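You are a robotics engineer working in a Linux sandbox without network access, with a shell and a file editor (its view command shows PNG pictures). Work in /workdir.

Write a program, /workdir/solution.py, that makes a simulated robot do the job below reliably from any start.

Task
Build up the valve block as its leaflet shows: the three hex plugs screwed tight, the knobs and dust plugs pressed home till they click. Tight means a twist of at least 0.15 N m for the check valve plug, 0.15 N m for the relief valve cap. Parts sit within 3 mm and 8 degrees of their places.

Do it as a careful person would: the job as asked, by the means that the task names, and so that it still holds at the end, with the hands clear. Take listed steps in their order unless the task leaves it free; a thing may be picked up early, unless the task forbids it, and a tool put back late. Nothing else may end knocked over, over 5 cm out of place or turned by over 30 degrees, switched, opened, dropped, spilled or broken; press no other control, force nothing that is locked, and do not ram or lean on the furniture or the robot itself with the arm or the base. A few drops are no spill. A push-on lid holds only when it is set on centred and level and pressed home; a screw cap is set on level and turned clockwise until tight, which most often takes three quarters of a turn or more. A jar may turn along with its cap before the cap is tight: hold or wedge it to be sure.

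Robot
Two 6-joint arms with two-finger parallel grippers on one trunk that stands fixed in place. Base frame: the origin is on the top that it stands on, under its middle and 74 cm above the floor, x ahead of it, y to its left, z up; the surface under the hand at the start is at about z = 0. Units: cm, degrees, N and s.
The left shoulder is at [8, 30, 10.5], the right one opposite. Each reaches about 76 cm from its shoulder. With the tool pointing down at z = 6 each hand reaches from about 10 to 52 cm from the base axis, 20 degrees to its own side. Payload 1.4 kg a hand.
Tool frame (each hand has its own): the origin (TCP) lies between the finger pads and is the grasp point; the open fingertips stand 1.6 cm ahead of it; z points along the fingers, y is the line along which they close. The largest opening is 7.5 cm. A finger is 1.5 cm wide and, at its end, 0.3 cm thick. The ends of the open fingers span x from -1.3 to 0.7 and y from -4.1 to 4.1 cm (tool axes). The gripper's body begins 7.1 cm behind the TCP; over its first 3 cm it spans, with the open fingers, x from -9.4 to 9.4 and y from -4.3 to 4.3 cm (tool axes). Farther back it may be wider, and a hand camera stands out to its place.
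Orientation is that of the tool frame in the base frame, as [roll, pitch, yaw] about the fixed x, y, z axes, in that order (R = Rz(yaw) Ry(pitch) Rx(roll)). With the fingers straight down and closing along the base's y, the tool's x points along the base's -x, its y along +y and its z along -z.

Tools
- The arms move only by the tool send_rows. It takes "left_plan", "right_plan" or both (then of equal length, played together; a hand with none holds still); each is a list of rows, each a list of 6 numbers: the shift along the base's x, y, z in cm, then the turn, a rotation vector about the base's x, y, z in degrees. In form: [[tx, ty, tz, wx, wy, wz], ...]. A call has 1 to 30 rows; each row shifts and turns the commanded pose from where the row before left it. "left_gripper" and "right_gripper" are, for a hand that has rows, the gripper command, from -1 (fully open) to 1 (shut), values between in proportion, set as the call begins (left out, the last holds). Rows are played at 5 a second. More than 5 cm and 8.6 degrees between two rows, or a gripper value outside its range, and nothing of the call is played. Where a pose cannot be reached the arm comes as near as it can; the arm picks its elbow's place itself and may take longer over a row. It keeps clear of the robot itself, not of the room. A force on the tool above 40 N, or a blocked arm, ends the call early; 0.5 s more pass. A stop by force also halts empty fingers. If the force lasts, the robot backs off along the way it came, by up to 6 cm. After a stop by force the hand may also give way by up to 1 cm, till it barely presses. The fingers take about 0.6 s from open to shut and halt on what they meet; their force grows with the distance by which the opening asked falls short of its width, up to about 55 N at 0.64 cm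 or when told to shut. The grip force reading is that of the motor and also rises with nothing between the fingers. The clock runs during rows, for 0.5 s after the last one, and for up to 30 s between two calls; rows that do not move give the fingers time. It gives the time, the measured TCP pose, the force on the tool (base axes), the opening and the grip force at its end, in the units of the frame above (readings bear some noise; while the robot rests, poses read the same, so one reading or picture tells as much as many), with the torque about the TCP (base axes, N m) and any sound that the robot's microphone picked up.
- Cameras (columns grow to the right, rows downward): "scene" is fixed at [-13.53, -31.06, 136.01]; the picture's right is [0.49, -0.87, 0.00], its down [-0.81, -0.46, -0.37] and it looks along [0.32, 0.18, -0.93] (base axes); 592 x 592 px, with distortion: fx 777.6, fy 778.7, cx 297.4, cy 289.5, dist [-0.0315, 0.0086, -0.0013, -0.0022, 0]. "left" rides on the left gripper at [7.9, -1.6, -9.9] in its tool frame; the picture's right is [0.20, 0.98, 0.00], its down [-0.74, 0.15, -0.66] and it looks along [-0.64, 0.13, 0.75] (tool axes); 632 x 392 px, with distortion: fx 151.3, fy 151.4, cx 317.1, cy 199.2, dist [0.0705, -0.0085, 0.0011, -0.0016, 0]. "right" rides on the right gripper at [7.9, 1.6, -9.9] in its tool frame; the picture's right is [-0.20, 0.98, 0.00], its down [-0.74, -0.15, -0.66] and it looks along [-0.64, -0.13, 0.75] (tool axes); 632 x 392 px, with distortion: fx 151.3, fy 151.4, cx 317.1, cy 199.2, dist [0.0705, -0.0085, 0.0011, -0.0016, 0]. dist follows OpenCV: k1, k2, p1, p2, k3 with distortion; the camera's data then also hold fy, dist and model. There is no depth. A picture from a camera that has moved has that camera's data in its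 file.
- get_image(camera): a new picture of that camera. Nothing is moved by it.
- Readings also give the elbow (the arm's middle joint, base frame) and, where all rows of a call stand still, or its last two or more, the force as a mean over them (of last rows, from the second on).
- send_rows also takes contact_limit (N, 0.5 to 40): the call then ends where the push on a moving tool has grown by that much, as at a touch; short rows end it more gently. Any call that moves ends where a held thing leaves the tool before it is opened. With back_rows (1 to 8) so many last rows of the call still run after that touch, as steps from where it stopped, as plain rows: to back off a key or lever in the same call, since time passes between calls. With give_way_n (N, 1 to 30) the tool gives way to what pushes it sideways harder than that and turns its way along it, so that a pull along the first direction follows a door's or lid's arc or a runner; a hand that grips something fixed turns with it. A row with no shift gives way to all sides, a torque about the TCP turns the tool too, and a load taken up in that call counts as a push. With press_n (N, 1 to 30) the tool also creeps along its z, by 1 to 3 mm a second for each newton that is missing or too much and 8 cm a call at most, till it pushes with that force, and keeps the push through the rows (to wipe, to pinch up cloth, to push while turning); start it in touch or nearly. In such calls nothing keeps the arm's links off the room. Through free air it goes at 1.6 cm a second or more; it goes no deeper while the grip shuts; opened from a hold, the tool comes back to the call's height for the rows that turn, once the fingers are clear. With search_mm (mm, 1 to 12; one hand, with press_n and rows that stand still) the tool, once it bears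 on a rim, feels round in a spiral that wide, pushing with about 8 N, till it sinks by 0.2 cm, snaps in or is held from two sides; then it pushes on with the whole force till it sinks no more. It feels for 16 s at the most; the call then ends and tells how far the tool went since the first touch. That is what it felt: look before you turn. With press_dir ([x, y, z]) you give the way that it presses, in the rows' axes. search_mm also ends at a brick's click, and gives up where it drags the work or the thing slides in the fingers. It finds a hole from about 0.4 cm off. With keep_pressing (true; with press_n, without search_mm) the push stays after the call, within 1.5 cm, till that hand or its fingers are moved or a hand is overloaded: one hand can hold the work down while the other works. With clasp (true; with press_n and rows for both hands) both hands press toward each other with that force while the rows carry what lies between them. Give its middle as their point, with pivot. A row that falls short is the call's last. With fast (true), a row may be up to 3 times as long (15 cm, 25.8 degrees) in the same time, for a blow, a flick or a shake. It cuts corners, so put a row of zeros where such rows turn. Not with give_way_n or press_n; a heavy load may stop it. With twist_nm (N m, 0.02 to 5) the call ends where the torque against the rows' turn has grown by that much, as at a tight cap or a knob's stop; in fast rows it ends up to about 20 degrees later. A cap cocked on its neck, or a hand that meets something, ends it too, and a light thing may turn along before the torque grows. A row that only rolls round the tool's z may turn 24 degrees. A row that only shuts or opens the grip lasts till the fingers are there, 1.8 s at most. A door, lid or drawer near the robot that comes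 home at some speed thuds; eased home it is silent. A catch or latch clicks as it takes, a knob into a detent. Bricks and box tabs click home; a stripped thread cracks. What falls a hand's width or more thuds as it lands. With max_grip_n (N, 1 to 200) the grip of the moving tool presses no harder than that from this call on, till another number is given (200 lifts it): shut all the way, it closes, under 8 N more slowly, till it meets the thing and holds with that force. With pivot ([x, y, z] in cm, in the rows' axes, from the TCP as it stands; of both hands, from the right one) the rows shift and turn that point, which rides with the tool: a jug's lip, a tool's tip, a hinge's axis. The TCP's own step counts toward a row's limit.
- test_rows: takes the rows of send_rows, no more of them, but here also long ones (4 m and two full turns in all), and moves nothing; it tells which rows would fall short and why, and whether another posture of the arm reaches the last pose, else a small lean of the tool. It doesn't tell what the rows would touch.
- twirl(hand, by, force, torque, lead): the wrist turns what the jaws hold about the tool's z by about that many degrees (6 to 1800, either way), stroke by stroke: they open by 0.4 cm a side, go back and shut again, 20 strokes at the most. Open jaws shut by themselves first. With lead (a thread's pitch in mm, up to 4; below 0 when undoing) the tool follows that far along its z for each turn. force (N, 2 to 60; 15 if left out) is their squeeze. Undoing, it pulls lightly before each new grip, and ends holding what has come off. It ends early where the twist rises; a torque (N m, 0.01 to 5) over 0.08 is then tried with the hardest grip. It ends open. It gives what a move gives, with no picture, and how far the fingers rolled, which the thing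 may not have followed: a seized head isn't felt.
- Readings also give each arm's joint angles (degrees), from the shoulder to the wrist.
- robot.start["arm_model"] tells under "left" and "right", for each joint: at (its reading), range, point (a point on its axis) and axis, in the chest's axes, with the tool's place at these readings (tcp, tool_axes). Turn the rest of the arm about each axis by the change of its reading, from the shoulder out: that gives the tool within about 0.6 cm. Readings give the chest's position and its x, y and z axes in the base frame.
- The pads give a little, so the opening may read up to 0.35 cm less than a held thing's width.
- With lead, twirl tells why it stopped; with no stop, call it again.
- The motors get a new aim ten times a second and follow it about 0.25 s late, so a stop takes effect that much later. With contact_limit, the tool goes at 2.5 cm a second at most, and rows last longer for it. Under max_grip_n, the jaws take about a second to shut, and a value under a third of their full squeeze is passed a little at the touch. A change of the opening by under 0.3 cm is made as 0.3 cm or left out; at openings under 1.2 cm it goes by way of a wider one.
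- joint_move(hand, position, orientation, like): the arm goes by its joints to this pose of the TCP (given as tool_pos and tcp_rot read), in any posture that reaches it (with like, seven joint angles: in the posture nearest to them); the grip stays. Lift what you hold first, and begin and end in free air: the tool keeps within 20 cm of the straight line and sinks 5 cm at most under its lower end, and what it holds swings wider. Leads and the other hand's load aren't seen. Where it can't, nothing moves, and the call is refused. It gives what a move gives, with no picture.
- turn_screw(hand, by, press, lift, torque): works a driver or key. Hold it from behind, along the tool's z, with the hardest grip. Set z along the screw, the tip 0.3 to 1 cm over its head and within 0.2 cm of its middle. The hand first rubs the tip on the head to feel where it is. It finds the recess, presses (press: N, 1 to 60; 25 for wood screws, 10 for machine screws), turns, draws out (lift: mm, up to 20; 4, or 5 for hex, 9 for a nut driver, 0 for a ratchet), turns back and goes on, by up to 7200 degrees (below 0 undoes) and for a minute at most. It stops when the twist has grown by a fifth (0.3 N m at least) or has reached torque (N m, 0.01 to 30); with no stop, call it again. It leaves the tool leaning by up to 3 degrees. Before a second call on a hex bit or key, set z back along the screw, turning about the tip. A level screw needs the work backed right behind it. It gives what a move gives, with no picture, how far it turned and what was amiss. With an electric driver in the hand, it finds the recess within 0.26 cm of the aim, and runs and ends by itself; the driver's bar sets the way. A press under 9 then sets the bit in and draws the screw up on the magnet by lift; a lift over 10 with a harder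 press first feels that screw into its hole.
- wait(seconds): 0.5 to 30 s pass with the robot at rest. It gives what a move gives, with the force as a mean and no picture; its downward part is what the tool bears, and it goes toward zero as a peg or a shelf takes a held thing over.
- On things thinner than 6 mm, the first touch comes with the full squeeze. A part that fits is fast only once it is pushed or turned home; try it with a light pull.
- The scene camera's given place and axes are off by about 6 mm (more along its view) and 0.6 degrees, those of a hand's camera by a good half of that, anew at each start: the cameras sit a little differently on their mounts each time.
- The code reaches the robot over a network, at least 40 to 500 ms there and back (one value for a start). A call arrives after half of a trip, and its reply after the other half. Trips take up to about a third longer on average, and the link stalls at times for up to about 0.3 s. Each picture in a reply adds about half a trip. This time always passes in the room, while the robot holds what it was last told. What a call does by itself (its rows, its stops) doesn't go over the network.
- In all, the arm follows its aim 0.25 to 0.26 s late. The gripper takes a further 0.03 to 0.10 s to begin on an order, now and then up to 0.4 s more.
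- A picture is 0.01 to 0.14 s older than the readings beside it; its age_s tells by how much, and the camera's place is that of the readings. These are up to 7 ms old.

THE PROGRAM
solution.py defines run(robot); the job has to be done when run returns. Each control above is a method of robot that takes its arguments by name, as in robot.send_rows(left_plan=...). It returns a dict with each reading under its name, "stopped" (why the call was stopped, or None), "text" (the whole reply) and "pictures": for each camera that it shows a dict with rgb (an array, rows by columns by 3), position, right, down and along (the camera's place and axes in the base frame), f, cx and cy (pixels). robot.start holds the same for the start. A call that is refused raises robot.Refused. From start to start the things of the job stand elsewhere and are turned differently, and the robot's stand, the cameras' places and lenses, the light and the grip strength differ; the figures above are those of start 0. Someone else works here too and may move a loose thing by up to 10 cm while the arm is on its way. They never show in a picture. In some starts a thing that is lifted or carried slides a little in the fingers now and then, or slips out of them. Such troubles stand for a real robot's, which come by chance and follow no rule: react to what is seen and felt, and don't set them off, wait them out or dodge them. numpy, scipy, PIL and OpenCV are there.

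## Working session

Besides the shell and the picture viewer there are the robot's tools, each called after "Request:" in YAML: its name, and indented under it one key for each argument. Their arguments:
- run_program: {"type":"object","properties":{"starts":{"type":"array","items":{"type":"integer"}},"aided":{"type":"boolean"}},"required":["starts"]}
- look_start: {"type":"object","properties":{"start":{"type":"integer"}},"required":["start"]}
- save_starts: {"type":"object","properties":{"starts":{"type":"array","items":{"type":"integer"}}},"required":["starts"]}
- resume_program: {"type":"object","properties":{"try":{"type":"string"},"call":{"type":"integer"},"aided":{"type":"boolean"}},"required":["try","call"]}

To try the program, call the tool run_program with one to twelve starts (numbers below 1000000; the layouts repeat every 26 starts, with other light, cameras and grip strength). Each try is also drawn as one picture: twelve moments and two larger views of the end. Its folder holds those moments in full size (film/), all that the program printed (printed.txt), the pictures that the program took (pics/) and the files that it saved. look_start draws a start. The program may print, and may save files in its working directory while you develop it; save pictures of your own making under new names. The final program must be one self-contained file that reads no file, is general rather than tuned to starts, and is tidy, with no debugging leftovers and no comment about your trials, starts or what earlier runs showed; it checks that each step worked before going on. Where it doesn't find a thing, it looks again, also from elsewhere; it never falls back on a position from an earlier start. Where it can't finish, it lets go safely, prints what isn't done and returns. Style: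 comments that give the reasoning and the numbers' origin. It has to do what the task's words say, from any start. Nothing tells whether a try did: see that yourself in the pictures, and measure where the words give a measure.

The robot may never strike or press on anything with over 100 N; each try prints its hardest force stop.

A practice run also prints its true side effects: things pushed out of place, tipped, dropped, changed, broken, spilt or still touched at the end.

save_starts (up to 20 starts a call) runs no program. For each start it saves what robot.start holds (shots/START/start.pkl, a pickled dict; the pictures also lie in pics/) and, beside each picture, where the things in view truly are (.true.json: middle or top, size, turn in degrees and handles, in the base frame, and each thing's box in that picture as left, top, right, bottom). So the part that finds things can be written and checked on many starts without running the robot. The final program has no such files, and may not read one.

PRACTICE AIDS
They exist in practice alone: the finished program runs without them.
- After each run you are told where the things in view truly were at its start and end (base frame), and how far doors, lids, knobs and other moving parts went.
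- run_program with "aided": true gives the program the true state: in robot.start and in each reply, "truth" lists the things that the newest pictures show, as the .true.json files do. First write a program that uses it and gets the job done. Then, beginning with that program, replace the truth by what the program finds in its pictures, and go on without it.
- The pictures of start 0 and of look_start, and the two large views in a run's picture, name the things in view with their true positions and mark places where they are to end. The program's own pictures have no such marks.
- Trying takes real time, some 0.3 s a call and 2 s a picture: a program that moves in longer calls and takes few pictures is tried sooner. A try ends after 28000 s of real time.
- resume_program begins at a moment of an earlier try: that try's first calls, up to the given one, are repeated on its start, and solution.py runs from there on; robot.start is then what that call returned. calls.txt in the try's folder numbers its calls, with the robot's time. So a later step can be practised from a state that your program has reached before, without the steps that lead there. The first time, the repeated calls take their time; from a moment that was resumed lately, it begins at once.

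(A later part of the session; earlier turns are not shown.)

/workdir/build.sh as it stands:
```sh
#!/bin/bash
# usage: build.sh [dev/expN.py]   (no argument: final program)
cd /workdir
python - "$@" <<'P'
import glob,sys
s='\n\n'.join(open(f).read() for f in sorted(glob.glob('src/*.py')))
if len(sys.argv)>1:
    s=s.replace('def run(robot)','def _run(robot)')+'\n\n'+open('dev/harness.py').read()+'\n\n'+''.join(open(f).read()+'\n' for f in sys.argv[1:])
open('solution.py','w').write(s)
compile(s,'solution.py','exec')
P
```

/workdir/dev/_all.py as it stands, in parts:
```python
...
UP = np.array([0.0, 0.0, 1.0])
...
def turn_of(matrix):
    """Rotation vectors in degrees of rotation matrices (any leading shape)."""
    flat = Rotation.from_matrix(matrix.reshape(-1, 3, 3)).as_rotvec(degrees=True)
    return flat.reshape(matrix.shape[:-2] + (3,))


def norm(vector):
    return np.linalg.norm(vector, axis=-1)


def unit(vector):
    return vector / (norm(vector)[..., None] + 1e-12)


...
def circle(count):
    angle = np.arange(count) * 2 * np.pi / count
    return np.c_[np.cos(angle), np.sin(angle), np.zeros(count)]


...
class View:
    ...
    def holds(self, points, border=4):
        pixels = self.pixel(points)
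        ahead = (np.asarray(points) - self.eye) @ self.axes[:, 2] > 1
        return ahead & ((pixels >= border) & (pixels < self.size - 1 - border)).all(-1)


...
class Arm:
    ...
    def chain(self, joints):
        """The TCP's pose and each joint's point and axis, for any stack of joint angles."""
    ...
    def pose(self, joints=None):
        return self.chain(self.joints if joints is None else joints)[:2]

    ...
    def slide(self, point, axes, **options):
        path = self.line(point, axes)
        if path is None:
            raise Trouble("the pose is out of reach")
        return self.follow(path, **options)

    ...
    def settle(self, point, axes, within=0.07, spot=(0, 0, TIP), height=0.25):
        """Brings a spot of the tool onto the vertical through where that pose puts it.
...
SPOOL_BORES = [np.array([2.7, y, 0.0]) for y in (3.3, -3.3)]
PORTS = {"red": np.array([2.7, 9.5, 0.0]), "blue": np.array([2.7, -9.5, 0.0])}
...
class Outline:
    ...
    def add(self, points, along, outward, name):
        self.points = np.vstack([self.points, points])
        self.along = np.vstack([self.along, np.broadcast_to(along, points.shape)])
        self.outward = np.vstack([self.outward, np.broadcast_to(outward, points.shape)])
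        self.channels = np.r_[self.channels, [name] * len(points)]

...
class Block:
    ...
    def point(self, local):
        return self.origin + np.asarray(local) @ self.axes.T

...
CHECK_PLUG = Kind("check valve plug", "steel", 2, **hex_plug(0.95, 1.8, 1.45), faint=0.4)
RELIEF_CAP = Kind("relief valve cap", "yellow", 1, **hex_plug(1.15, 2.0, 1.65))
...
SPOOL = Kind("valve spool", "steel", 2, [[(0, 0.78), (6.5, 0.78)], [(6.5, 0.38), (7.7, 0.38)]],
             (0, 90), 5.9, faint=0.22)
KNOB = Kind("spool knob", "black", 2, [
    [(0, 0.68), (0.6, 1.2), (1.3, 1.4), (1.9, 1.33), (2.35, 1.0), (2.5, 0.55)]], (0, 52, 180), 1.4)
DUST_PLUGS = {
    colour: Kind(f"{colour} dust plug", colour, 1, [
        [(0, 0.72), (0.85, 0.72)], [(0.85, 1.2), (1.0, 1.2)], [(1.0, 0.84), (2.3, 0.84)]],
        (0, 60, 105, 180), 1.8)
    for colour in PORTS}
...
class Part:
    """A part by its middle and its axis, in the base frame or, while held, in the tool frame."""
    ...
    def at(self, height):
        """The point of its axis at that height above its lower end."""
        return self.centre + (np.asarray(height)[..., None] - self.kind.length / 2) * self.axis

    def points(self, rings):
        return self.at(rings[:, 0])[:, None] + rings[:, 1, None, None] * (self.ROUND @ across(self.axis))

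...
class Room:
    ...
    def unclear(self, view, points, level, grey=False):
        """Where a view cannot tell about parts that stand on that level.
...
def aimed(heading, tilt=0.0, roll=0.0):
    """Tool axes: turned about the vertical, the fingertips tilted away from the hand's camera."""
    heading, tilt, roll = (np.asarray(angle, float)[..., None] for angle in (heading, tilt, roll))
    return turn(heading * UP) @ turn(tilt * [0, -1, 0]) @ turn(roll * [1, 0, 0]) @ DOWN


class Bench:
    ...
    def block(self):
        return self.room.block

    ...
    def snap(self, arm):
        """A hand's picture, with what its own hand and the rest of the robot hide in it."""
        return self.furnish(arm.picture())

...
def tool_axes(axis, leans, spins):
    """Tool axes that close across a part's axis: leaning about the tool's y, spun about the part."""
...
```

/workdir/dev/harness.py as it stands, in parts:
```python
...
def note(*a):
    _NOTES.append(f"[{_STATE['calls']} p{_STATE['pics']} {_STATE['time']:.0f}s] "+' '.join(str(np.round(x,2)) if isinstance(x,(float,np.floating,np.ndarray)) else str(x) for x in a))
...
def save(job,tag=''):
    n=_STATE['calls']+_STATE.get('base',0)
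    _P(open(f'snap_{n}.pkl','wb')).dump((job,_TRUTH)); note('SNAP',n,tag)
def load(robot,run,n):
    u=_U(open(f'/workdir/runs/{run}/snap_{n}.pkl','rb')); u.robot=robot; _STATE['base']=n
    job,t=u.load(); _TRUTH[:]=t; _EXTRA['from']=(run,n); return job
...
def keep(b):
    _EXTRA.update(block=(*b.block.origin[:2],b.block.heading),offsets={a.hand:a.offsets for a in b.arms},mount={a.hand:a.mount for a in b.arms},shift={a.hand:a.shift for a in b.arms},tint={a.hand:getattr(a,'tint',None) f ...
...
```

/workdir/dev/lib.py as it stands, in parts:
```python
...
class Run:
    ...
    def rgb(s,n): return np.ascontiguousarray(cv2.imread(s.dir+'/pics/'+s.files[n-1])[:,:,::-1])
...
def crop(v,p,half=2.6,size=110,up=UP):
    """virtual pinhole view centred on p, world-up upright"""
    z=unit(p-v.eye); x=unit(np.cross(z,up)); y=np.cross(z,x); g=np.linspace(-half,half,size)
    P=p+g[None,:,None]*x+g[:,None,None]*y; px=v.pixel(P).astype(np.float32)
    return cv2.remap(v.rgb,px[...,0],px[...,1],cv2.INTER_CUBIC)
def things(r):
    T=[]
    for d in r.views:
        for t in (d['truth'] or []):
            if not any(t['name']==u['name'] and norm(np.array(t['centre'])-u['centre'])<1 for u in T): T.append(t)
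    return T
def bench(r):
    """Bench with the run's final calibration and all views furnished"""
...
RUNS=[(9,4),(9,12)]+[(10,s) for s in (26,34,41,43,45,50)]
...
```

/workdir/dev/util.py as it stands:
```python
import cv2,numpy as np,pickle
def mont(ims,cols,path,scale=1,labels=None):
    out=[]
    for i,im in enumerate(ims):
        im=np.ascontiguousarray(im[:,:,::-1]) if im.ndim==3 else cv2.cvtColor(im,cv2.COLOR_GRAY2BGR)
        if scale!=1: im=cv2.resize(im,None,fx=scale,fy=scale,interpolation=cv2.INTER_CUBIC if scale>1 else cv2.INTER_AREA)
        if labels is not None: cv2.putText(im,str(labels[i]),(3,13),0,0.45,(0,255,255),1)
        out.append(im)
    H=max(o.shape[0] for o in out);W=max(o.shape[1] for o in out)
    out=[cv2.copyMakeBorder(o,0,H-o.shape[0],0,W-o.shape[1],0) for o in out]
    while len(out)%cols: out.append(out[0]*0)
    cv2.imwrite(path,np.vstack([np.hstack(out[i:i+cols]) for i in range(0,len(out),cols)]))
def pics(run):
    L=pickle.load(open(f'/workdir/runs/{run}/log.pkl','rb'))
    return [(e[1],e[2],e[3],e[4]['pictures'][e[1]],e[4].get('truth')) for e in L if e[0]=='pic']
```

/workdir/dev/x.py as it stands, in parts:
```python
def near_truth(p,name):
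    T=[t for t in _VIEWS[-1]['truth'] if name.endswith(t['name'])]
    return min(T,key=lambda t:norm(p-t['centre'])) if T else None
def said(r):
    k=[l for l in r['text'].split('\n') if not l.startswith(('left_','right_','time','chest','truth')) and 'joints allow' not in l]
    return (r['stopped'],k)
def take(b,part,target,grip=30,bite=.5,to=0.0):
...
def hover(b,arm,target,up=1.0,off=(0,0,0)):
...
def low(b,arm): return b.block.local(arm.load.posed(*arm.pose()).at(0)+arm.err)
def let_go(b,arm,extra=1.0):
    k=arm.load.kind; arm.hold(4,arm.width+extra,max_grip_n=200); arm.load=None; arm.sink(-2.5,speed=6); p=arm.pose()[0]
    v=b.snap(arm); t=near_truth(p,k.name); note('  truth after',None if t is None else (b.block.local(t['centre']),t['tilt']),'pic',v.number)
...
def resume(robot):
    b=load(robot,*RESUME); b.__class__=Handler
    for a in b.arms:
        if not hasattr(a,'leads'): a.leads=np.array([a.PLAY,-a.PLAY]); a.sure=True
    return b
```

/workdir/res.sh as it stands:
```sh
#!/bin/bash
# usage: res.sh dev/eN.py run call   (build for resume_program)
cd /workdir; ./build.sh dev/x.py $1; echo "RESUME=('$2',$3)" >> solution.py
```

Request:
resume_program:
  try: "024_start3"
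  call: 404
  aided: true

```text
start 3: the program ran to its end; ended at 932 s after 104 calls; force stops 0; side effects: none; picture: runs/025_start3/film.png
truly, at the start (base frame, cm): steel ball middle [33.1, 29.5, 2.8], turned 54.0 degrees; check spring middle [13.4, 30.5, 1.0], turned -95.0 degrees; check valve o-ring middle [20.8, 30.7, 2.9], turned -84.0 degrees; return spring middle [41.0, 12.7, 1.1], turned 79.0 degrees; valve spool middle [38.7, 26.5, 4.5], turned -84.0 degrees; steel ball middle [48.9, -26.3, 1.0], turned -39.0 degrees; check spring middle [40.7, -38.2, 1.0], turned -169.0 degrees; check valve o-ring middle [19.1, -31.6, 2.9], turned -93.0 degrees; return spring middle [33.6, 6.7, 1.1], turned -5.0 degrees; valve spool middle [36.8, -26.4, 4.5], turned -93.0 degrees; relief poppet middle [25.7, 22.5, 2.7], turned 32.0 degrees; relief spring middle [47.1, 27.1, 1.4], turned -50.0 degrees; relief valve o-ring middle [30.7, -32.3, 2.9], turned -93.0 degrees; check valve plug middle [34.5, -12.4, 1.4], turned 74.0 degrees; spool knob middle [32.1, 24.3, 3.1], turned 170.0 degrees; check valve plug middle [24.3, -40.5, 1.4], turned -85.0 degrees
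truly, at the end (base frame, cm): valve spool middle [28.7, 3.1, 6.7], turned -43.0 degrees; check spring middle [23.6, -6.9, 4.1], turned -110.0 degrees; check valve o-ring middle [19.2, -31.5, 2.9], turned -92.0 degrees; valve spool middle [37.9, 2.8, 0.8], turned 118.0 degrees; relief spring middle [23.8, -0.3, 3.8], turned -121.0 degrees; relief valve o-ring middle [30.9, -32.2, 2.9], turned -88.0 degrees; check valve plug middle [23.6, 6.4, 6.6], turned 134.0 degrees; spool knob middle [37.7, 21.7, 3.1], turned 132.0 degrees; dust plug middle [28.7, 9.3, 6.8], turned 108.0 degrees; check valve plug middle [24.3, -40.5, 1.4], turned -85.0 degrees; spool knob middle [12.9, -4.6, 1.3], turned -145.0 degrees; dust plug middle [15.7, 7.4, 1.2], turned -103.0 degrees; relief valve cap middle [37.7, -30.8, 3.4], turned -170.0 degrees; valve parts board middle [30.1, 25.5, 1.5], turned -84.0 degrees; valve parts board middle [28.2, -25.9, 1.5], turned -93.0 degrees; valve block leaflet middle [55.8, -0.9, 13.3], turned -86.0 degrees
Traceback (most recent call last):
  File "solution.py", line 1664, in run
    try: _main(r)
         ~~~~~^^^
  File "solution.py", line 1781, in _main
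    part=min((p for p in b.room.parts if 'dust' in p.kind.name),key=lambda p:norm(p.centre-tg.centre))
ValueError: min() iterable argument is empty

calls 104 pics 22 cpu 3
```

```bash
cd /workdir; cut -c1-420 runs/025_start3/notes.txt
```

```text
[8 p1 751s] take return spring left [ 0.  0. -1.] [ 0.   -0.1   0.01] True [-0.09 -0.03  0.03]
[9 p1 754s]   width 1.34 26.8 [ 0.07 -0.06  1.82]
[11 p2 755s]   in hand truth [ 0.11 -0.07  1.78] 2 1.34 pic 2 None 26.9
[21 p3 770s]   hover 259 err [ 0.01 -0.12 -0.09] False 7 [-0.12  0.14  0.16] truth-belief (array([-0.06,  0.06,  0.12]), 1) pic 3
[22 p3 772s]   down [ 0.05 -0.04 -1.09] [-0.3, 0.5, 1.7]
[25 p4 776s]   truth after (array([ 2.55,  3.26, -4.8 ]), 0) pic 4
[29 p5 782s] take return spring left [ 0.  0. -1.] [-0.06  0.08 -0.11] True [-0.06  0.08 -0.11]
[30 p5 785s]   width 1.34 27.1 [ 0.09 -0.04  1.96]
[32 p6 787s]   in hand truth [ 0.08 -0.04  1.83] 0 1.34 pic 6 None 26.8
[38 p7 796s]   hover 182 err [-0.08 -0.06 -0.12] True 3 [-0.02  0.02 -0.05] truth-belief (array([-0.05,  0.03,  0.13]), 1) pic 7
[39 p7 798s]   down [ 0.04  0.   -1.04] [0.5, 0.2, 0.9]
[42 p8 802s]   truth after (array([ 2.74, -3.34, -4.8 ]), 0) pic 8
[42 p8 802s] SNAP 446 springs
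[46 p9 812s] take valve spool left [ 0.  0. -1.] [ 0.01  0.   -0.08] True [ 0.01  0.   -0.08]
[47 p9 815s]   width 1.5 26.9 [-0.01 -0.    3.23]
[49 p10 817s]   in hand truth [-0.1  -0.11  3.17] 1 1.5 pic 10 None 26.9
[59 p11 832s]   hover 202 err [ 0.05 -0.07 -0.1 ] False 7 [ 0.05 -0.06 -0.  ] truth-belief (array([-0.15,  0.1 ,  0.14]), 1) pic 11
[59 p11 832s] SNAP 463 spool over
[60 p11 834s]   down [ 0.03 -0.02 -0.53] [2.6, -2.1, 0.9]
[61 p12 834s] {'name': 'valve spool', 'centre': [28.6, 3.1, 9.9], 'size': [1.6, 1.6, 7.7], 'yaw': -43.0, 'tilt': 1, 'foot_top_z': [6.0, 13.7]}
[62 p12 836s]   down [ 0.06  0.02 -2.61] [0.7, -0.3, -0.2]
[65 p13 840s]   truth after (array([2.65, 3.36, 0.2 ]), 0) pic 13
[65 p13 840s] SNAP 469 spool in
[70 p14 850s] take valve spool right [ 0.  0. -1.] [-0.04  0.08 -0.06] True [-0.04  0.08 -0.06]
[71 p14 852s]   width 1.5 26.5 [0.03 0.09 3.21]
[73 p15 854s]   in hand truth [-0.05  0.04  3.19] 1 1.5 pic 15 None 26.4
[78 p16 862s]   hover 271 err [ 0.1   0.09 -0.11] True 2 [ 0.01  0.04 -0.01] truth-belief (array([-0.16, -0.01,  0.11]), 1) pic 16
[78 p16 862s] SNAP 482 spool over
[79 p16 864s]   down [-0.16 -0.2  -0.25] [3.5, 2.9, 2.9]
[80 p17 864s] {'name': 'valve spool', 'centre': [28.4, -3.8, 10.3], 'size': [1.6, 1.6, 7.7], 'yaw': -54.0, 'tilt': 1, 'foot_top_z': [6.4, 14.1]}
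[81 p17 882s]   search [ 0.    0.06 -0.39] [1.5, 1.7, 8.2] (None, ['the right tool went since the first touch: [0.07, -0.03, -0.03]'])
[84 p18 886s]   truth after (array([2.65, 3.36, 0.2 ]), 0) pic 18
[84 p18 886s] SNAP 488 spool in
[90 p19 896s] take red dust plug left [ 0.  0. -1.] [ 0.04 -0.01 -0.03] True [ 0.04 -0.01 -0.03]
[91 p19 899s]   width 1.56 30.4 [-0.04  0.01  1.79]
[93 p20 900s]   in hand truth [-0.17  0.13  1.94] 2 1.56 pic 20 None 30.4
[99 p21 909s]   hover 211 err [ 0.02 -0.08 -0.06] True 3 [-0.02  0.01 -0.01] truth-belief (array([-0.06,  0.06,  0.1 ]), 1) pic 21
[100 p21 911s]   down [-0.    0.02 -0.84] [0.3, -0.6, 1.2] (None, [])
[101 p21 928s]   search [-0.06 -0.05 -1.06] [1.5, 0.1, 10.7] (None, ['the left tool went since the first touch: [0.04, -0.02, -0.01]'])
[104 p22 932s]   truth after (array([2.66, 9.56, 0.3 ]), 0) pic 22
[104 p22 932s] SNAP 508 dust
[104 p22 932s] Traceback (most recent call last):
  File "solution.py", line 1664, in run
    try: _main(r)
         ~~~~~^^^
  File "solution.py", line 1781, in _main
    part=min((p for p in b.room.parts if 'dust' in p.kind.name),key=lambda p:norm(p.centre-tg.centre))
ValueError: min() iterable argument is empty
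```

```bash
cd /workdir
cat > dev/e12.py <<'P'
def _main(robot):
    b=resume(robot); L,R=b.arms; arm=R; bore=SPOOL_BORES[1]; rnd=np.random.default_rng(1)
    for p in b.room.parts:
        if p.kind is KNOB and norm(p.centre[:2]-[32.1,24.3])<2: p.centre[:2]=[37.7,21.7]
    try:
        A=tool_axes(UP,0,np.arange(0,360.,10)); A=A[norm(turn_of(A@arm.pose()[1].T)).argmin()]; spot=arm.load.at(0)
        p=b.block.point(bore)-A@spot-arm.err; good=None
        for k in range(14):
            off=np.r_[[.1,0]+rnd.uniform(-.25,.25,2),0]
            arm.slide(p+off+.6*UP,A,speed=4,rest=3); arm.slide(p+off+.25*UP,A,speed=4,rest=3); arm.settle(p+off+.25*UP,A,0.1,spot); e0=low(b,arm)-bore
            goal=arm.pose(); arm.slide(goal[0]-.9*UP,goal[1],speed=3,rest=3,free=False); e1=low(b,arm)-bore
            note(k,e0,e1,arm.reply['right_wrist_force'])
            if e1[2]<-.45: good=off
        arm.slide(p+good+.6*UP,A,speed=4,rest=3); arm.settle(p+good+.25*UP,A,0.05,spot); arm.slide(p+good-2.5*UP,A,speed=3,rest=3,free=False); note('final',low(b,arm)-bore)
        if low(b,arm)[2]<-2: let_go(b,arm); t=near_truth(b.block.point(bore),'valve spool'); b.room.parts.append(Part(SPOOL,t['centre'])); save(b,'spool in')
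        else: return
        def press(arm,p,A,bore):
            for d in (.5,1,1.5,2,3,4):
                ok=arm.slide(p-d*UP,A,speed=3,rest=2,free=False); note('   press',d,low(b,arm)-bore,arm.reply[arm.hand+'_wrist_force'],arm.width,said(arm.reply))
                if not ok or said(arm.reply)[1]: break
            b.snap(arm); note(near_truth(b.block.point(bore),arm.load.kind.name),near_truth(b.block.point(bore),'valve spool'))
            arm.slide(p,A,speed=4,rest=3,free=False)
        bore=PORTS['blue']; part=Part(DUST_PLUGS['blue'],[15.7,7.4,1.15]); b.room.parts=[x for x in b.room.parts if norm(x.centre-part.centre)>1]+[part]
        tg=at(b,part.kind,bore,-0.85); arm=take(b,part,tg,40); p,A=hover(b,arm,tg,1.1); press(arm,p,A,bore); let_go(b,arm); save(b,'dust')
        for bore in SPOOL_BORES:
            tg=at(b,KNOB,bore,2.9); part=min((x for x in b.room.parts if x.kind is KNOB),key=lambda x:norm(x.centre-tg.centre))
            keepp=b.room.parts; sp=min(keepp,key=lambda x:norm(x.centre-tg.centre)); keepp.remove(sp)
            arm=take(b,part,tg,40); p,A=hover(b,arm,tg,1.5); save(b,'knob over'); press(arm,p+.5*UP,A,bore); let_go(b,arm); keepp.append(sp); save(b,'knob')
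    finally: keep(b)
P
./res.sh dev/e12.py 025_start3 482
```

```text
(no output)
```

Request:
resume_program:
  try: "025_start3"
  call: 482
  aided: true

```text
start 3: the program ran to its end; ended at 1004 s after 90 calls; force stops 0; side effects: vb knob0 is still touched; picture: runs/026_start3/film.png
truly, at the start (base frame, cm): steel ball middle [33.1, 29.5, 2.8], turned 54.0 degrees; check spring middle [13.4, 30.5, 1.0], turned -95.0 degrees; check valve o-ring middle [20.8, 30.7, 2.9], turned -84.0 degrees; return spring middle [41.0, 12.7, 1.1], turned 79.0 degrees; valve spool middle [38.7, 26.5, 4.5], turned -84.0 degrees; steel ball middle [48.9, -26.3, 1.0], turned -39.0 degrees; check spring middle [40.7, -38.2, 1.0], turned -169.0 degrees; check valve o-ring middle [19.1, -31.6, 2.9], turned -93.0 degrees; return spring middle [33.6, 6.7, 1.1], turned -5.0 degrees; valve spool middle [36.8, -26.4, 4.5], turned -93.0 degrees; relief poppet middle [25.7, 22.5, 2.7], turned 32.0 degrees; relief spring middle [47.1, 27.1, 1.4], turned -50.0 degrees; relief valve o-ring middle [30.7, -32.3, 2.9], turned -93.0 degrees; check valve plug middle [34.5, -12.4, 1.4], turned 74.0 degrees; spool knob middle [32.1, 24.3, 3.1], turned 170.0 degrees; check valve plug middle [24.3, -40.5, 1.4], turned -85.0 degrees
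truly, at the end (base frame, cm): valve spool middle [28.7, 3.1, 6.7], turned -43.0 degrees; check spring middle [23.6, -6.9, 4.1], turned -110.0 degrees; check valve o-ring middle [19.2, -31.5, 2.9], turned -92.0 degrees; valve spool middle [28.7, -3.5, 6.7], turned -53.0 degrees; relief spring middle [23.8, -0.3, 3.8], turned -121.0 degrees; relief valve o-ring middle [30.9, -32.2, 2.9], turned -88.0 degrees; check valve plug middle [23.6, 6.4, 6.6], turned 134.0 degrees; spool knob middle [30.3, 1.1, 13.6], turned 141.0 degrees; check valve plug middle [24.3, -40.5, 1.4], turned -85.0 degrees; spool knob middle [12.9, -4.6, 1.3], turned -145.0 degrees; dust plug middle [28.7, -9.7, 6.7], turned -142.0 degrees; relief valve cap middle [37.7, -30.8, 3.4], turned -170.0 degrees; valve parts board middle [28.2, -25.9, 1.5], turned -93.0 degrees; valve block leaflet middle [55.8, -0.9, 13.3], turned -86.0 degrees; valve parts board middle [30.1, 25.5, 1.5], turned -84.0 degrees; blind bush middle [30.4, 43.3, 1.6], turned -90.0 degrees
Traceback (most recent call last):
  File "solution.py", line 1664, in run
    try: _main(r)
         ~~~~~^^^
  File "solution.py", line 1789, in _main
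    arm=take(b,part,tg,40); p,A=hover(b,arm,tg,1.5); save(b,'knob over'); press(arm,p+.5*UP,A,bore); let_go(b,arm); keepp.append(sp); save(b,'knob')
                                ~~~~~^^^^^^^^^^^^^^
  File "solution.py", line 1742, in hover
    arm.slide(p+(up+0.5)*UP,A,speed=6,rest=3); v=b.snap(arm); f,n,sh=b.block.fit(v,v.hidden); spot=arm.load.at(0)
    ~~~~~~~~~^^^^^^^^^^^^^^^^^^^^^^^^^^^^^^^^
  File "solution.py", line 411, in slide
    raise Trouble("the pose is out of reach")
<run_path>.Trouble: the pose is out of reach

calls 90 pics 8 cpu 2
```

```bash
cd /workdir; cut -c1-420 runs/026_start3/notes.txt
```

```text
[3 p0 866s] 0 [0.1  0.25 0.16] [ 0.05  0.18 -0.88] [2.0, 2.2, -0.4]
[7 p0 873s] 1 [-0.09  0.19  0.12] [-0.13  0.15 -0.24] [3.6, 2.5, 2.8]
[11 p0 879s] 2 [-0.04 -0.1   0.21] [ 0.08  0.06 -0.56] [2.4, 1.9, 1.3]
[14 p0 883s] 3 [0.24 0.01 0.15] [ 0.21  0.03 -0.7 ] [2.3, 3.1, 0.4]
[17 p0 888s] 4 [ 0.19 -0.21  0.3 ] [ 0.11 -0.32 -0.25] [2.5, 2.3, 2.9]
[21 p0 894s] 5 [0.25 0.04 0.42] [ 0.25  0.02 -0.29] [1.3, 2.5, 1.5]
[24 p0 899s] 6 [0.03 0.16 0.41] [ 0.01  0.14 -0.43] [3.0, 3.7, 2.0]
[27 p0 903s] 7 [ 0.04 -0.01  0.21] [-0.06 -0.12 -0.27] [2.7, 3.0, 3.0]
[31 p0 909s] 8 [-0.05 -0.02  0.35] [-0.18 -0.18 -0.23] [1.8, 3.1, 1.8]
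[34 p0 914s] 9 [-0.05 -0.13  0.22] [-0.1  -0.19 -0.27] [3.1, 2.4, 2.7]
[40 p0 923s] 10 [ 0.25 -0.09  0.15] [ 0.16 -0.2  -0.3 ] [1.4, 2.8, 2.8]
[43 p0 928s] 11 [0.08 0.18 0.04] [ 0.06  0.14 -0.63] [2.7, 2.3, 0.1]
[48 p0 935s] 12 [0.36 0.13 0.29] [ 0.19 -0.02 -0.4 ] [2.0, 2.7, 1.7]
[51 p0 940s] 13 [ 0.14 -0.11  0.37] [ 0.04 -0.24 -0.28] [2.2, 2.2, 1.5]
[55 p0 946s] final [ 0.04  0.11 -2.41]
[58 p1 950s]   truth after (array([ 2.64, -3.24,  0.2 ]), 0) pic 1
[58 p1 950s] SNAP 540 spool in
[63 p2 959s] take blue dust plug right [ 0.  0. -1.] [ 0.07 -0.08 -0.21] True [0.06 0.03 0.01]
[64 p2 961s]   width 2.22 37.3 [-0.04 -0.05  1.74]
[66 p3 963s]   in hand truth [-0.08  0.05  1.78] 1 2.22 pic 3 None 37.1
[70 p4 970s]   hover 203 err [0.13 0.04 0.01] True 1 [-0.02 -0.03 -0.18] truth-belief (array([-0.2 ,  0.  ,  0.28]), 1) pic 4
[71 p4 972s]    press 0.5 [ 0.05  0.08 -1.21] [1.3, 0.7, 7.1] 2.22 (None, [])
[72 p4 973s]    press 1 [ 0.05  0.08 -1.23] [1.3, 2.2, 8.5] 2.22 (None, [])
[73 p4 975s]    press 1.5 [ 0.1   0.13 -1.35] [2.1, 1.5, 12.5] 2.22 (None, [])
[74 p4 977s]    press 2 [ 0.11  0.14 -1.39] [1.9, 1.4, 16.0] 2.22 (None, [])
[75 p4 979s]    press 3 [ 0.13  0.15 -1.47] [1.8, 0.3, 21.0] 2.22 (None, [])
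[76 p4 981s]    press 4 [ 0.1   0.13 -1.55] [2.3, 0.6, 25.9] 2.22 (None, ['heard: snap'])
[77 p5 981s] {'name': 'dust plug', 'centre': [28.7, -9.7, 6.7], 'size': [2.4, 2.3, 2.3], 'yaw': -142.0, 'tilt': 2, 'foot_top_z': [5.5, 7.9]} {'name': 'valve spool', 'centre': [28.7, -3.5, 6.7], 'size': [1.6, 1.6, 7.7], 'yaw': -53.0, 'tilt': 0, 'foot_top_z': [2.8, 10.5]}
[81 p6 986s]   truth after (array([ 2.63, -9.44,  0.2 ]), 0) pic 6
[81 p6 986s] SNAP 563 dust
[86 p7 996s] take spool knob left [ 0.  0. -1.] [ 0.05  0.05 -0.06] True [ 0.05  0.05 -0.06]
[87 p7 999s]   width 2.66 32.8 [-0.04  0.05  1.31]
[89 p8 1000s]   in hand truth [-0.05 -0.04  1.3 ] 1 2.66 pic 8 None 32.8
[90 p8 1004s] Traceback (most recent call last):
  File "solution.py", line 1664, in run
    try: _main(r)
         ~~~~~^^^
  File "solution.py", line 1789, in _main
    arm=take(b,part,tg,40); p,A=hover(b,arm,tg,1.5); save(b,'knob over'); press(arm,p+.5*UP,A,bore); let_go(b,arm); keepp.append(sp); save(b,'knob')
                                ~~~~~^^^^^^^^^^^^^^
  File "solution.py", line 1742, in hover
    arm.slide(p+(up+0.5)*UP,A,speed=6,rest=3); v=b.snap(arm); f,n,sh=b.block.fit(v,v.hidden); spot=arm.load.at(0)
    ~~~~~~~~~^^^^^^^^^^^^^^^^^^^^^^^^^^^^^^^^
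  File "solution.py", line 411, in slide
    raise Trouble("the pose is out of reach")
<run_path>.Trouble: the pose is out of reach
```

```bash
cd /workdir
cd dev; cat > a.py <<'P'
from lib import *
ims=[];lab=[]
for rn,ns in [((25,3),[1,2,3,4,9,10,11,12,13,17,19,20,21,22]),((26,3),[5,7,8]),((18,3),[13,14,15,16,18,21,22])]:
    r=Run(rn)
    for n in ns:
        ims.append(cv2.resize(r.rgb(n)[95:225,260:380],None,fx=1.8,fy=1.8,interpolation=cv2.INTER_CUBIC)); lab.append(f'{rn[0]}:{n}')
mont(ims,6,'../v/a.png',1,lab)
r=Run((26,3)); print([k for k in r.log[75][2].keys()], r.log[75][2].get('heard'))
# stiffness fit
a=r.arms['right']
for m in r.extra['moves']:
    if 71<=m[1]<=76:
        q=m[4]; dq=m[3][-1]-q; rep=r.log[m[1]-1][2]; p,A,P,S=a.chain(q)
        tau=(np.cross(S,(p-P)/100)@np.array(rep['right_wrist_force'])+S@np.array(rep['right_torque']))
        print(m[1],dq,tau,-tau/np.radians(dq+np.sign(dq)*a.PLAY))
P
python a.py
```

```text
['stopped', 'text', 'time', 'left_tool_pos', 'left_tcp_rot', 'left_wrist_force', 'left_mean force', 'left_torque', 'left_width', 'left_grasp_force', 'left_joint angles', 'left_elbow', 'right_tool_pos', 'right_tcp_rot', 'right_wrist_force', 'right_mean force', 'right_torque', 'right_width', 'right_grasp_force', 'right_joint angles', 'right_elbow', "right joints allow a turn about the tool's z of", 'chest position', 'chest axes', 'heard', 'truth', 'pictures'] snap
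71 [-0.03  0.17  0.15 -0.02  0.04  0.  ] [-0.07 -1.91 -1.8   0.03  0.06 -0.05] [ -8.61 107.37  92.13   2.25  -4.66   4.86]
72 [-0.03  0.34  1.04 -1.08  0.04  0.  ] [ 0.23 -2.32 -2.37 -0.15 -0.07  0.02] [ 27.64 111.82  67.43  -4.99   5.49  -1.58]
73 [-0.03  0.48  1.77 -1.86  0.04  0.  ] [-0.11 -3.38 -3.18  0.03 -0.02  0.  ] [-13.39 145.3   66.53   0.7    1.33  -0.19]
74 [-0.03  1.06  2.16 -2.43  0.03  0.  ] [-0.12 -4.32 -3.86  0.22 -0.13  0.04] [-14.72 129.81  70.67   4.08  10.    -3.34]
75 [-0.03  2.65  2.47 -3.24  0.03  0.  ] [-0.27 -5.6  -4.69  0.59 -0.06 -0.06] [-32.24  91.72  78.12   8.6    4.17   5.75]
76 [-0.03  3.7   3.35 -4.76  0.03  0.  ] [-0.3  -6.83 -5.83  0.69 -0.16 -0.06] [-36.54  86.14  77.37   7.28  12.17   5.49]
```

View /workdir/v/a.png

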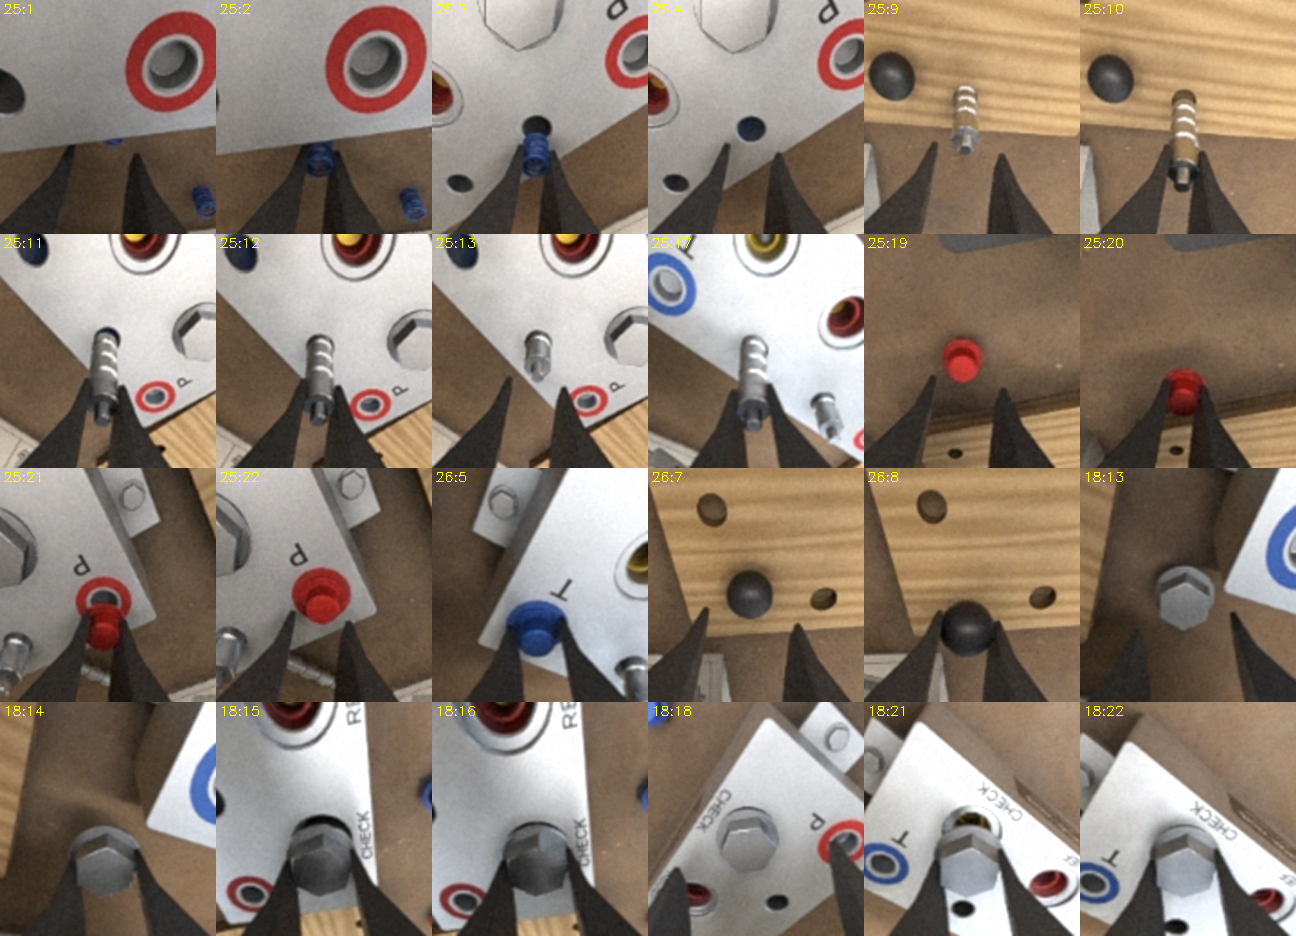

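```bash
cd /workdir/dev; cat > a.py <<'P'
from lib import *
ims=[];lab=[]
for rn in RUNS+[(11,0)]:
    r=Run(rn); b=bench(r)
    for t in things(r):
        if (t['tilt']>5 and 'ball' not in t['name']) or (t['name']=='spool knob' and rn in [(9,4),(9,12)]):
            c=np.array(t['centre']); V=[v for v in b.views if v.holds(c,8) and not b.room.unclear(v,c[None],0)[0]]
            V=sorted(V,key=lambda v:norm(v.eye-c))[:4]
            for v in V:
                im=crop(v,c,2.6,150); im=np.clip(255*(im/255.)**0.7,0,255).astype(np.uint8); ims.append(im); lab.append(f"{rn[1]} {t['tilt']} d{norm(v.eye-c):.0f}")
            for k in range(4-len(V)): ims.append(np.zeros((150,150,3),np.uint8)); lab.append('')
            print(rn,t['name'],t['centre'],t['tilt'],t['yaw'],t['foot_top_z'])
mont(ims,8,'../v/a.png',1,lab)
P
python a.py
```

```text
(9, 4) spool knob [44.6, 5.0, 1.4] 52 -75.0 [-0.9, 3.6]
(9, 12) check valve plug [41.9, 28.1, 1.7] 109 -162.0 [-1.0, 4.5]
(9, 12) spool knob [14.3, 21.0, 1.3] 0 47.0 [0.0, 2.5]
(9, 12) spool knob [47.4, -47.1, 1.3] 180 -120.0 [0.0, 2.5]
(10, 26) check valve plug [32.2, -13.5, 1.7] 109 -151.0 [-1.0, 4.5]
(10, 34) relief spring [35.5, 3.8, 1.0] 90 -22.0 [-0.3, 2.4]
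(10, 41) relief poppet [33.6, 5.7, 1.0] 46 -20.0 [-0.8, 2.8]
(10, 45) check valve plug [37.8, 36.3, 1.5] 15 -42.0 [-0.4, 3.5]
(10, 50) relief poppet [32.6, 10.7, 1.0] 46 99.0 [-0.6, 2.6]
(10, 50) relief spring [43.3, 30.8, 1.0] 90 138.0 [0.0, 2.1]
(11, 0) check valve plug [32.2, -13.5, 1.7] 109 -151.0 [-1.0, 4.5]
```

View /workdir/v/a.png

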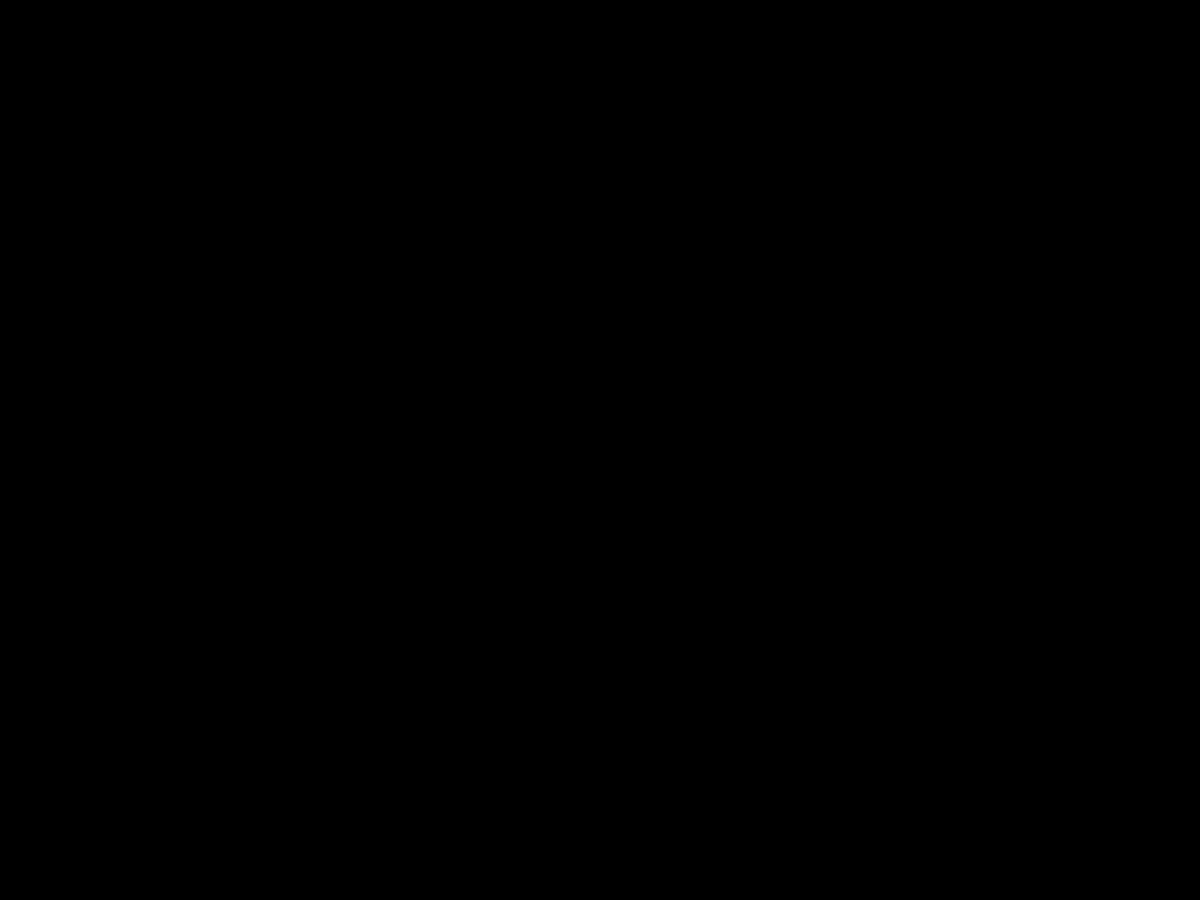

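```bash
cd /workdir/dev; sed -i 's/r=Run(rn); b=bench(r)$/r=Run(rn); b=bench(r); b.room.surveyed=True; b.room.leaflets=[]/' a.py; python a.py >/dev/null
```

```text
(no output)
```

View /workdir/v/a.png

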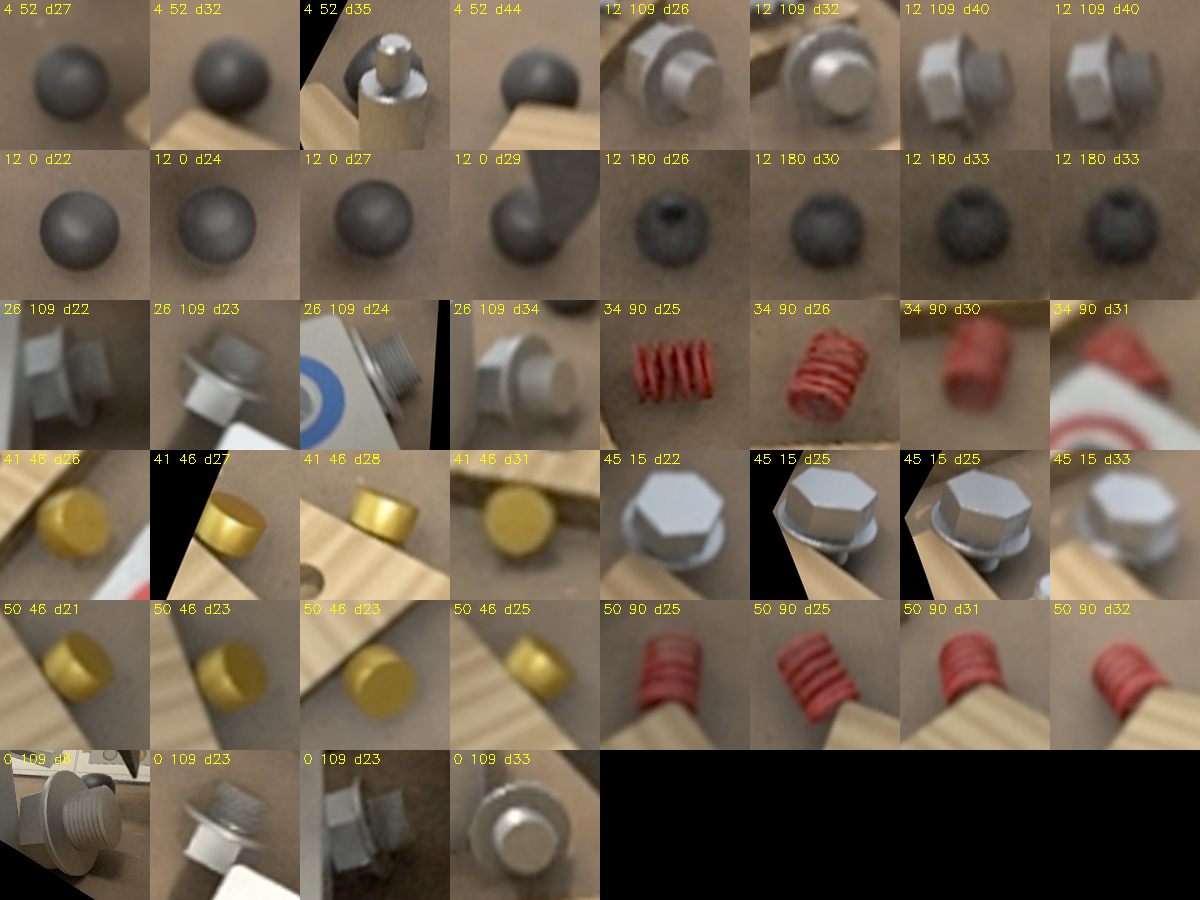

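```bash
cd /workdir
cd dev; cat > a.py <<'P'
from lib import *
ims=[];lab=[];seen=set()
for rn in RUNS+[(11,0),(11,3)]:
    r=Run(rn); b=bench(r); b.room.surveyed=True; b.room.leaflets=[]
    for t in things(r):
        if t['name'] not in seen: seen.add(t['name']); print(t['name'],t['size'],t['foot_top_z'],t['tilt'])
        if t['name'] in('relief valve cap','check valve plug') and t['tilt']<3:
            c=np.array(t['centre'])
            for v in b.views:
                w=v.eye-c
                if v.holds(c,15) and norm(w)<26 and w[2]/norm(w)<.75 and not b.room.unclear(v,c[None],0)[0]:
                    k=RELIEF_CAP if 'cap' in t['name'] else CHECK_PLUG
                    ims.append((norm(w)*(w[2]/norm(w))**.7,k,v,c))
out=[]
for k in (RELIEF_CAP,CHECK_PLUG):
  for _,k,v,c in sorted([i for i in ims if i[1] is k],key=lambda i:i[0])[:4]:
    im=crop(v,c,2.6,300); z=unit(c-v.eye); x=unit(np.cross(z,UP)); y=np.cross(z,x); R=norm(c-v.eye)
    for P in Part(k,c).points(k.rings).reshape(-1,3):
        w=P-v.eye; w=w*R/(w@z); cv2.circle(im,(int(150+w@x/2.6*150),int(150+w@y/2.6*150)),1,(255,0,255),-1)
    out.append(im)
mont(out,4,'../v/a.png',1,None)
P
python a.py
```

```text
steel ball [1.9, 1.9, 1.9] [0.0, 1.9] 0
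check spring [1.8, 1.7, 2.0] [0.0, 2.0] 0
check valve o-ring [3.3, 3.3, 0.6] [2.6, 3.2] 0
return spring [1.4, 1.4, 2.2] [0.0, 2.2] 0
valve spool [1.6, 1.6, 7.7] [0.6, 8.3] 0
relief poppet [2.3, 2.3, 1.8] [0.0, 1.8] 0
relief spring [2.2, 2.1, 2.7] [0.0, 2.7] 0
relief valve o-ring [3.7, 3.7, 0.6] [2.6, 3.2] 0
check valve plug [3.6, 3.5, 2.7] [0.0, 2.7] 0
spool knob [2.8, 2.8, 2.5] [-0.9, 3.6] 52
dust plug [2.4, 2.3, 2.3] [0.0, 2.3] 0
relief valve cap [4.0, 3.9, 3.2] [0.0, 3.2] 0
```

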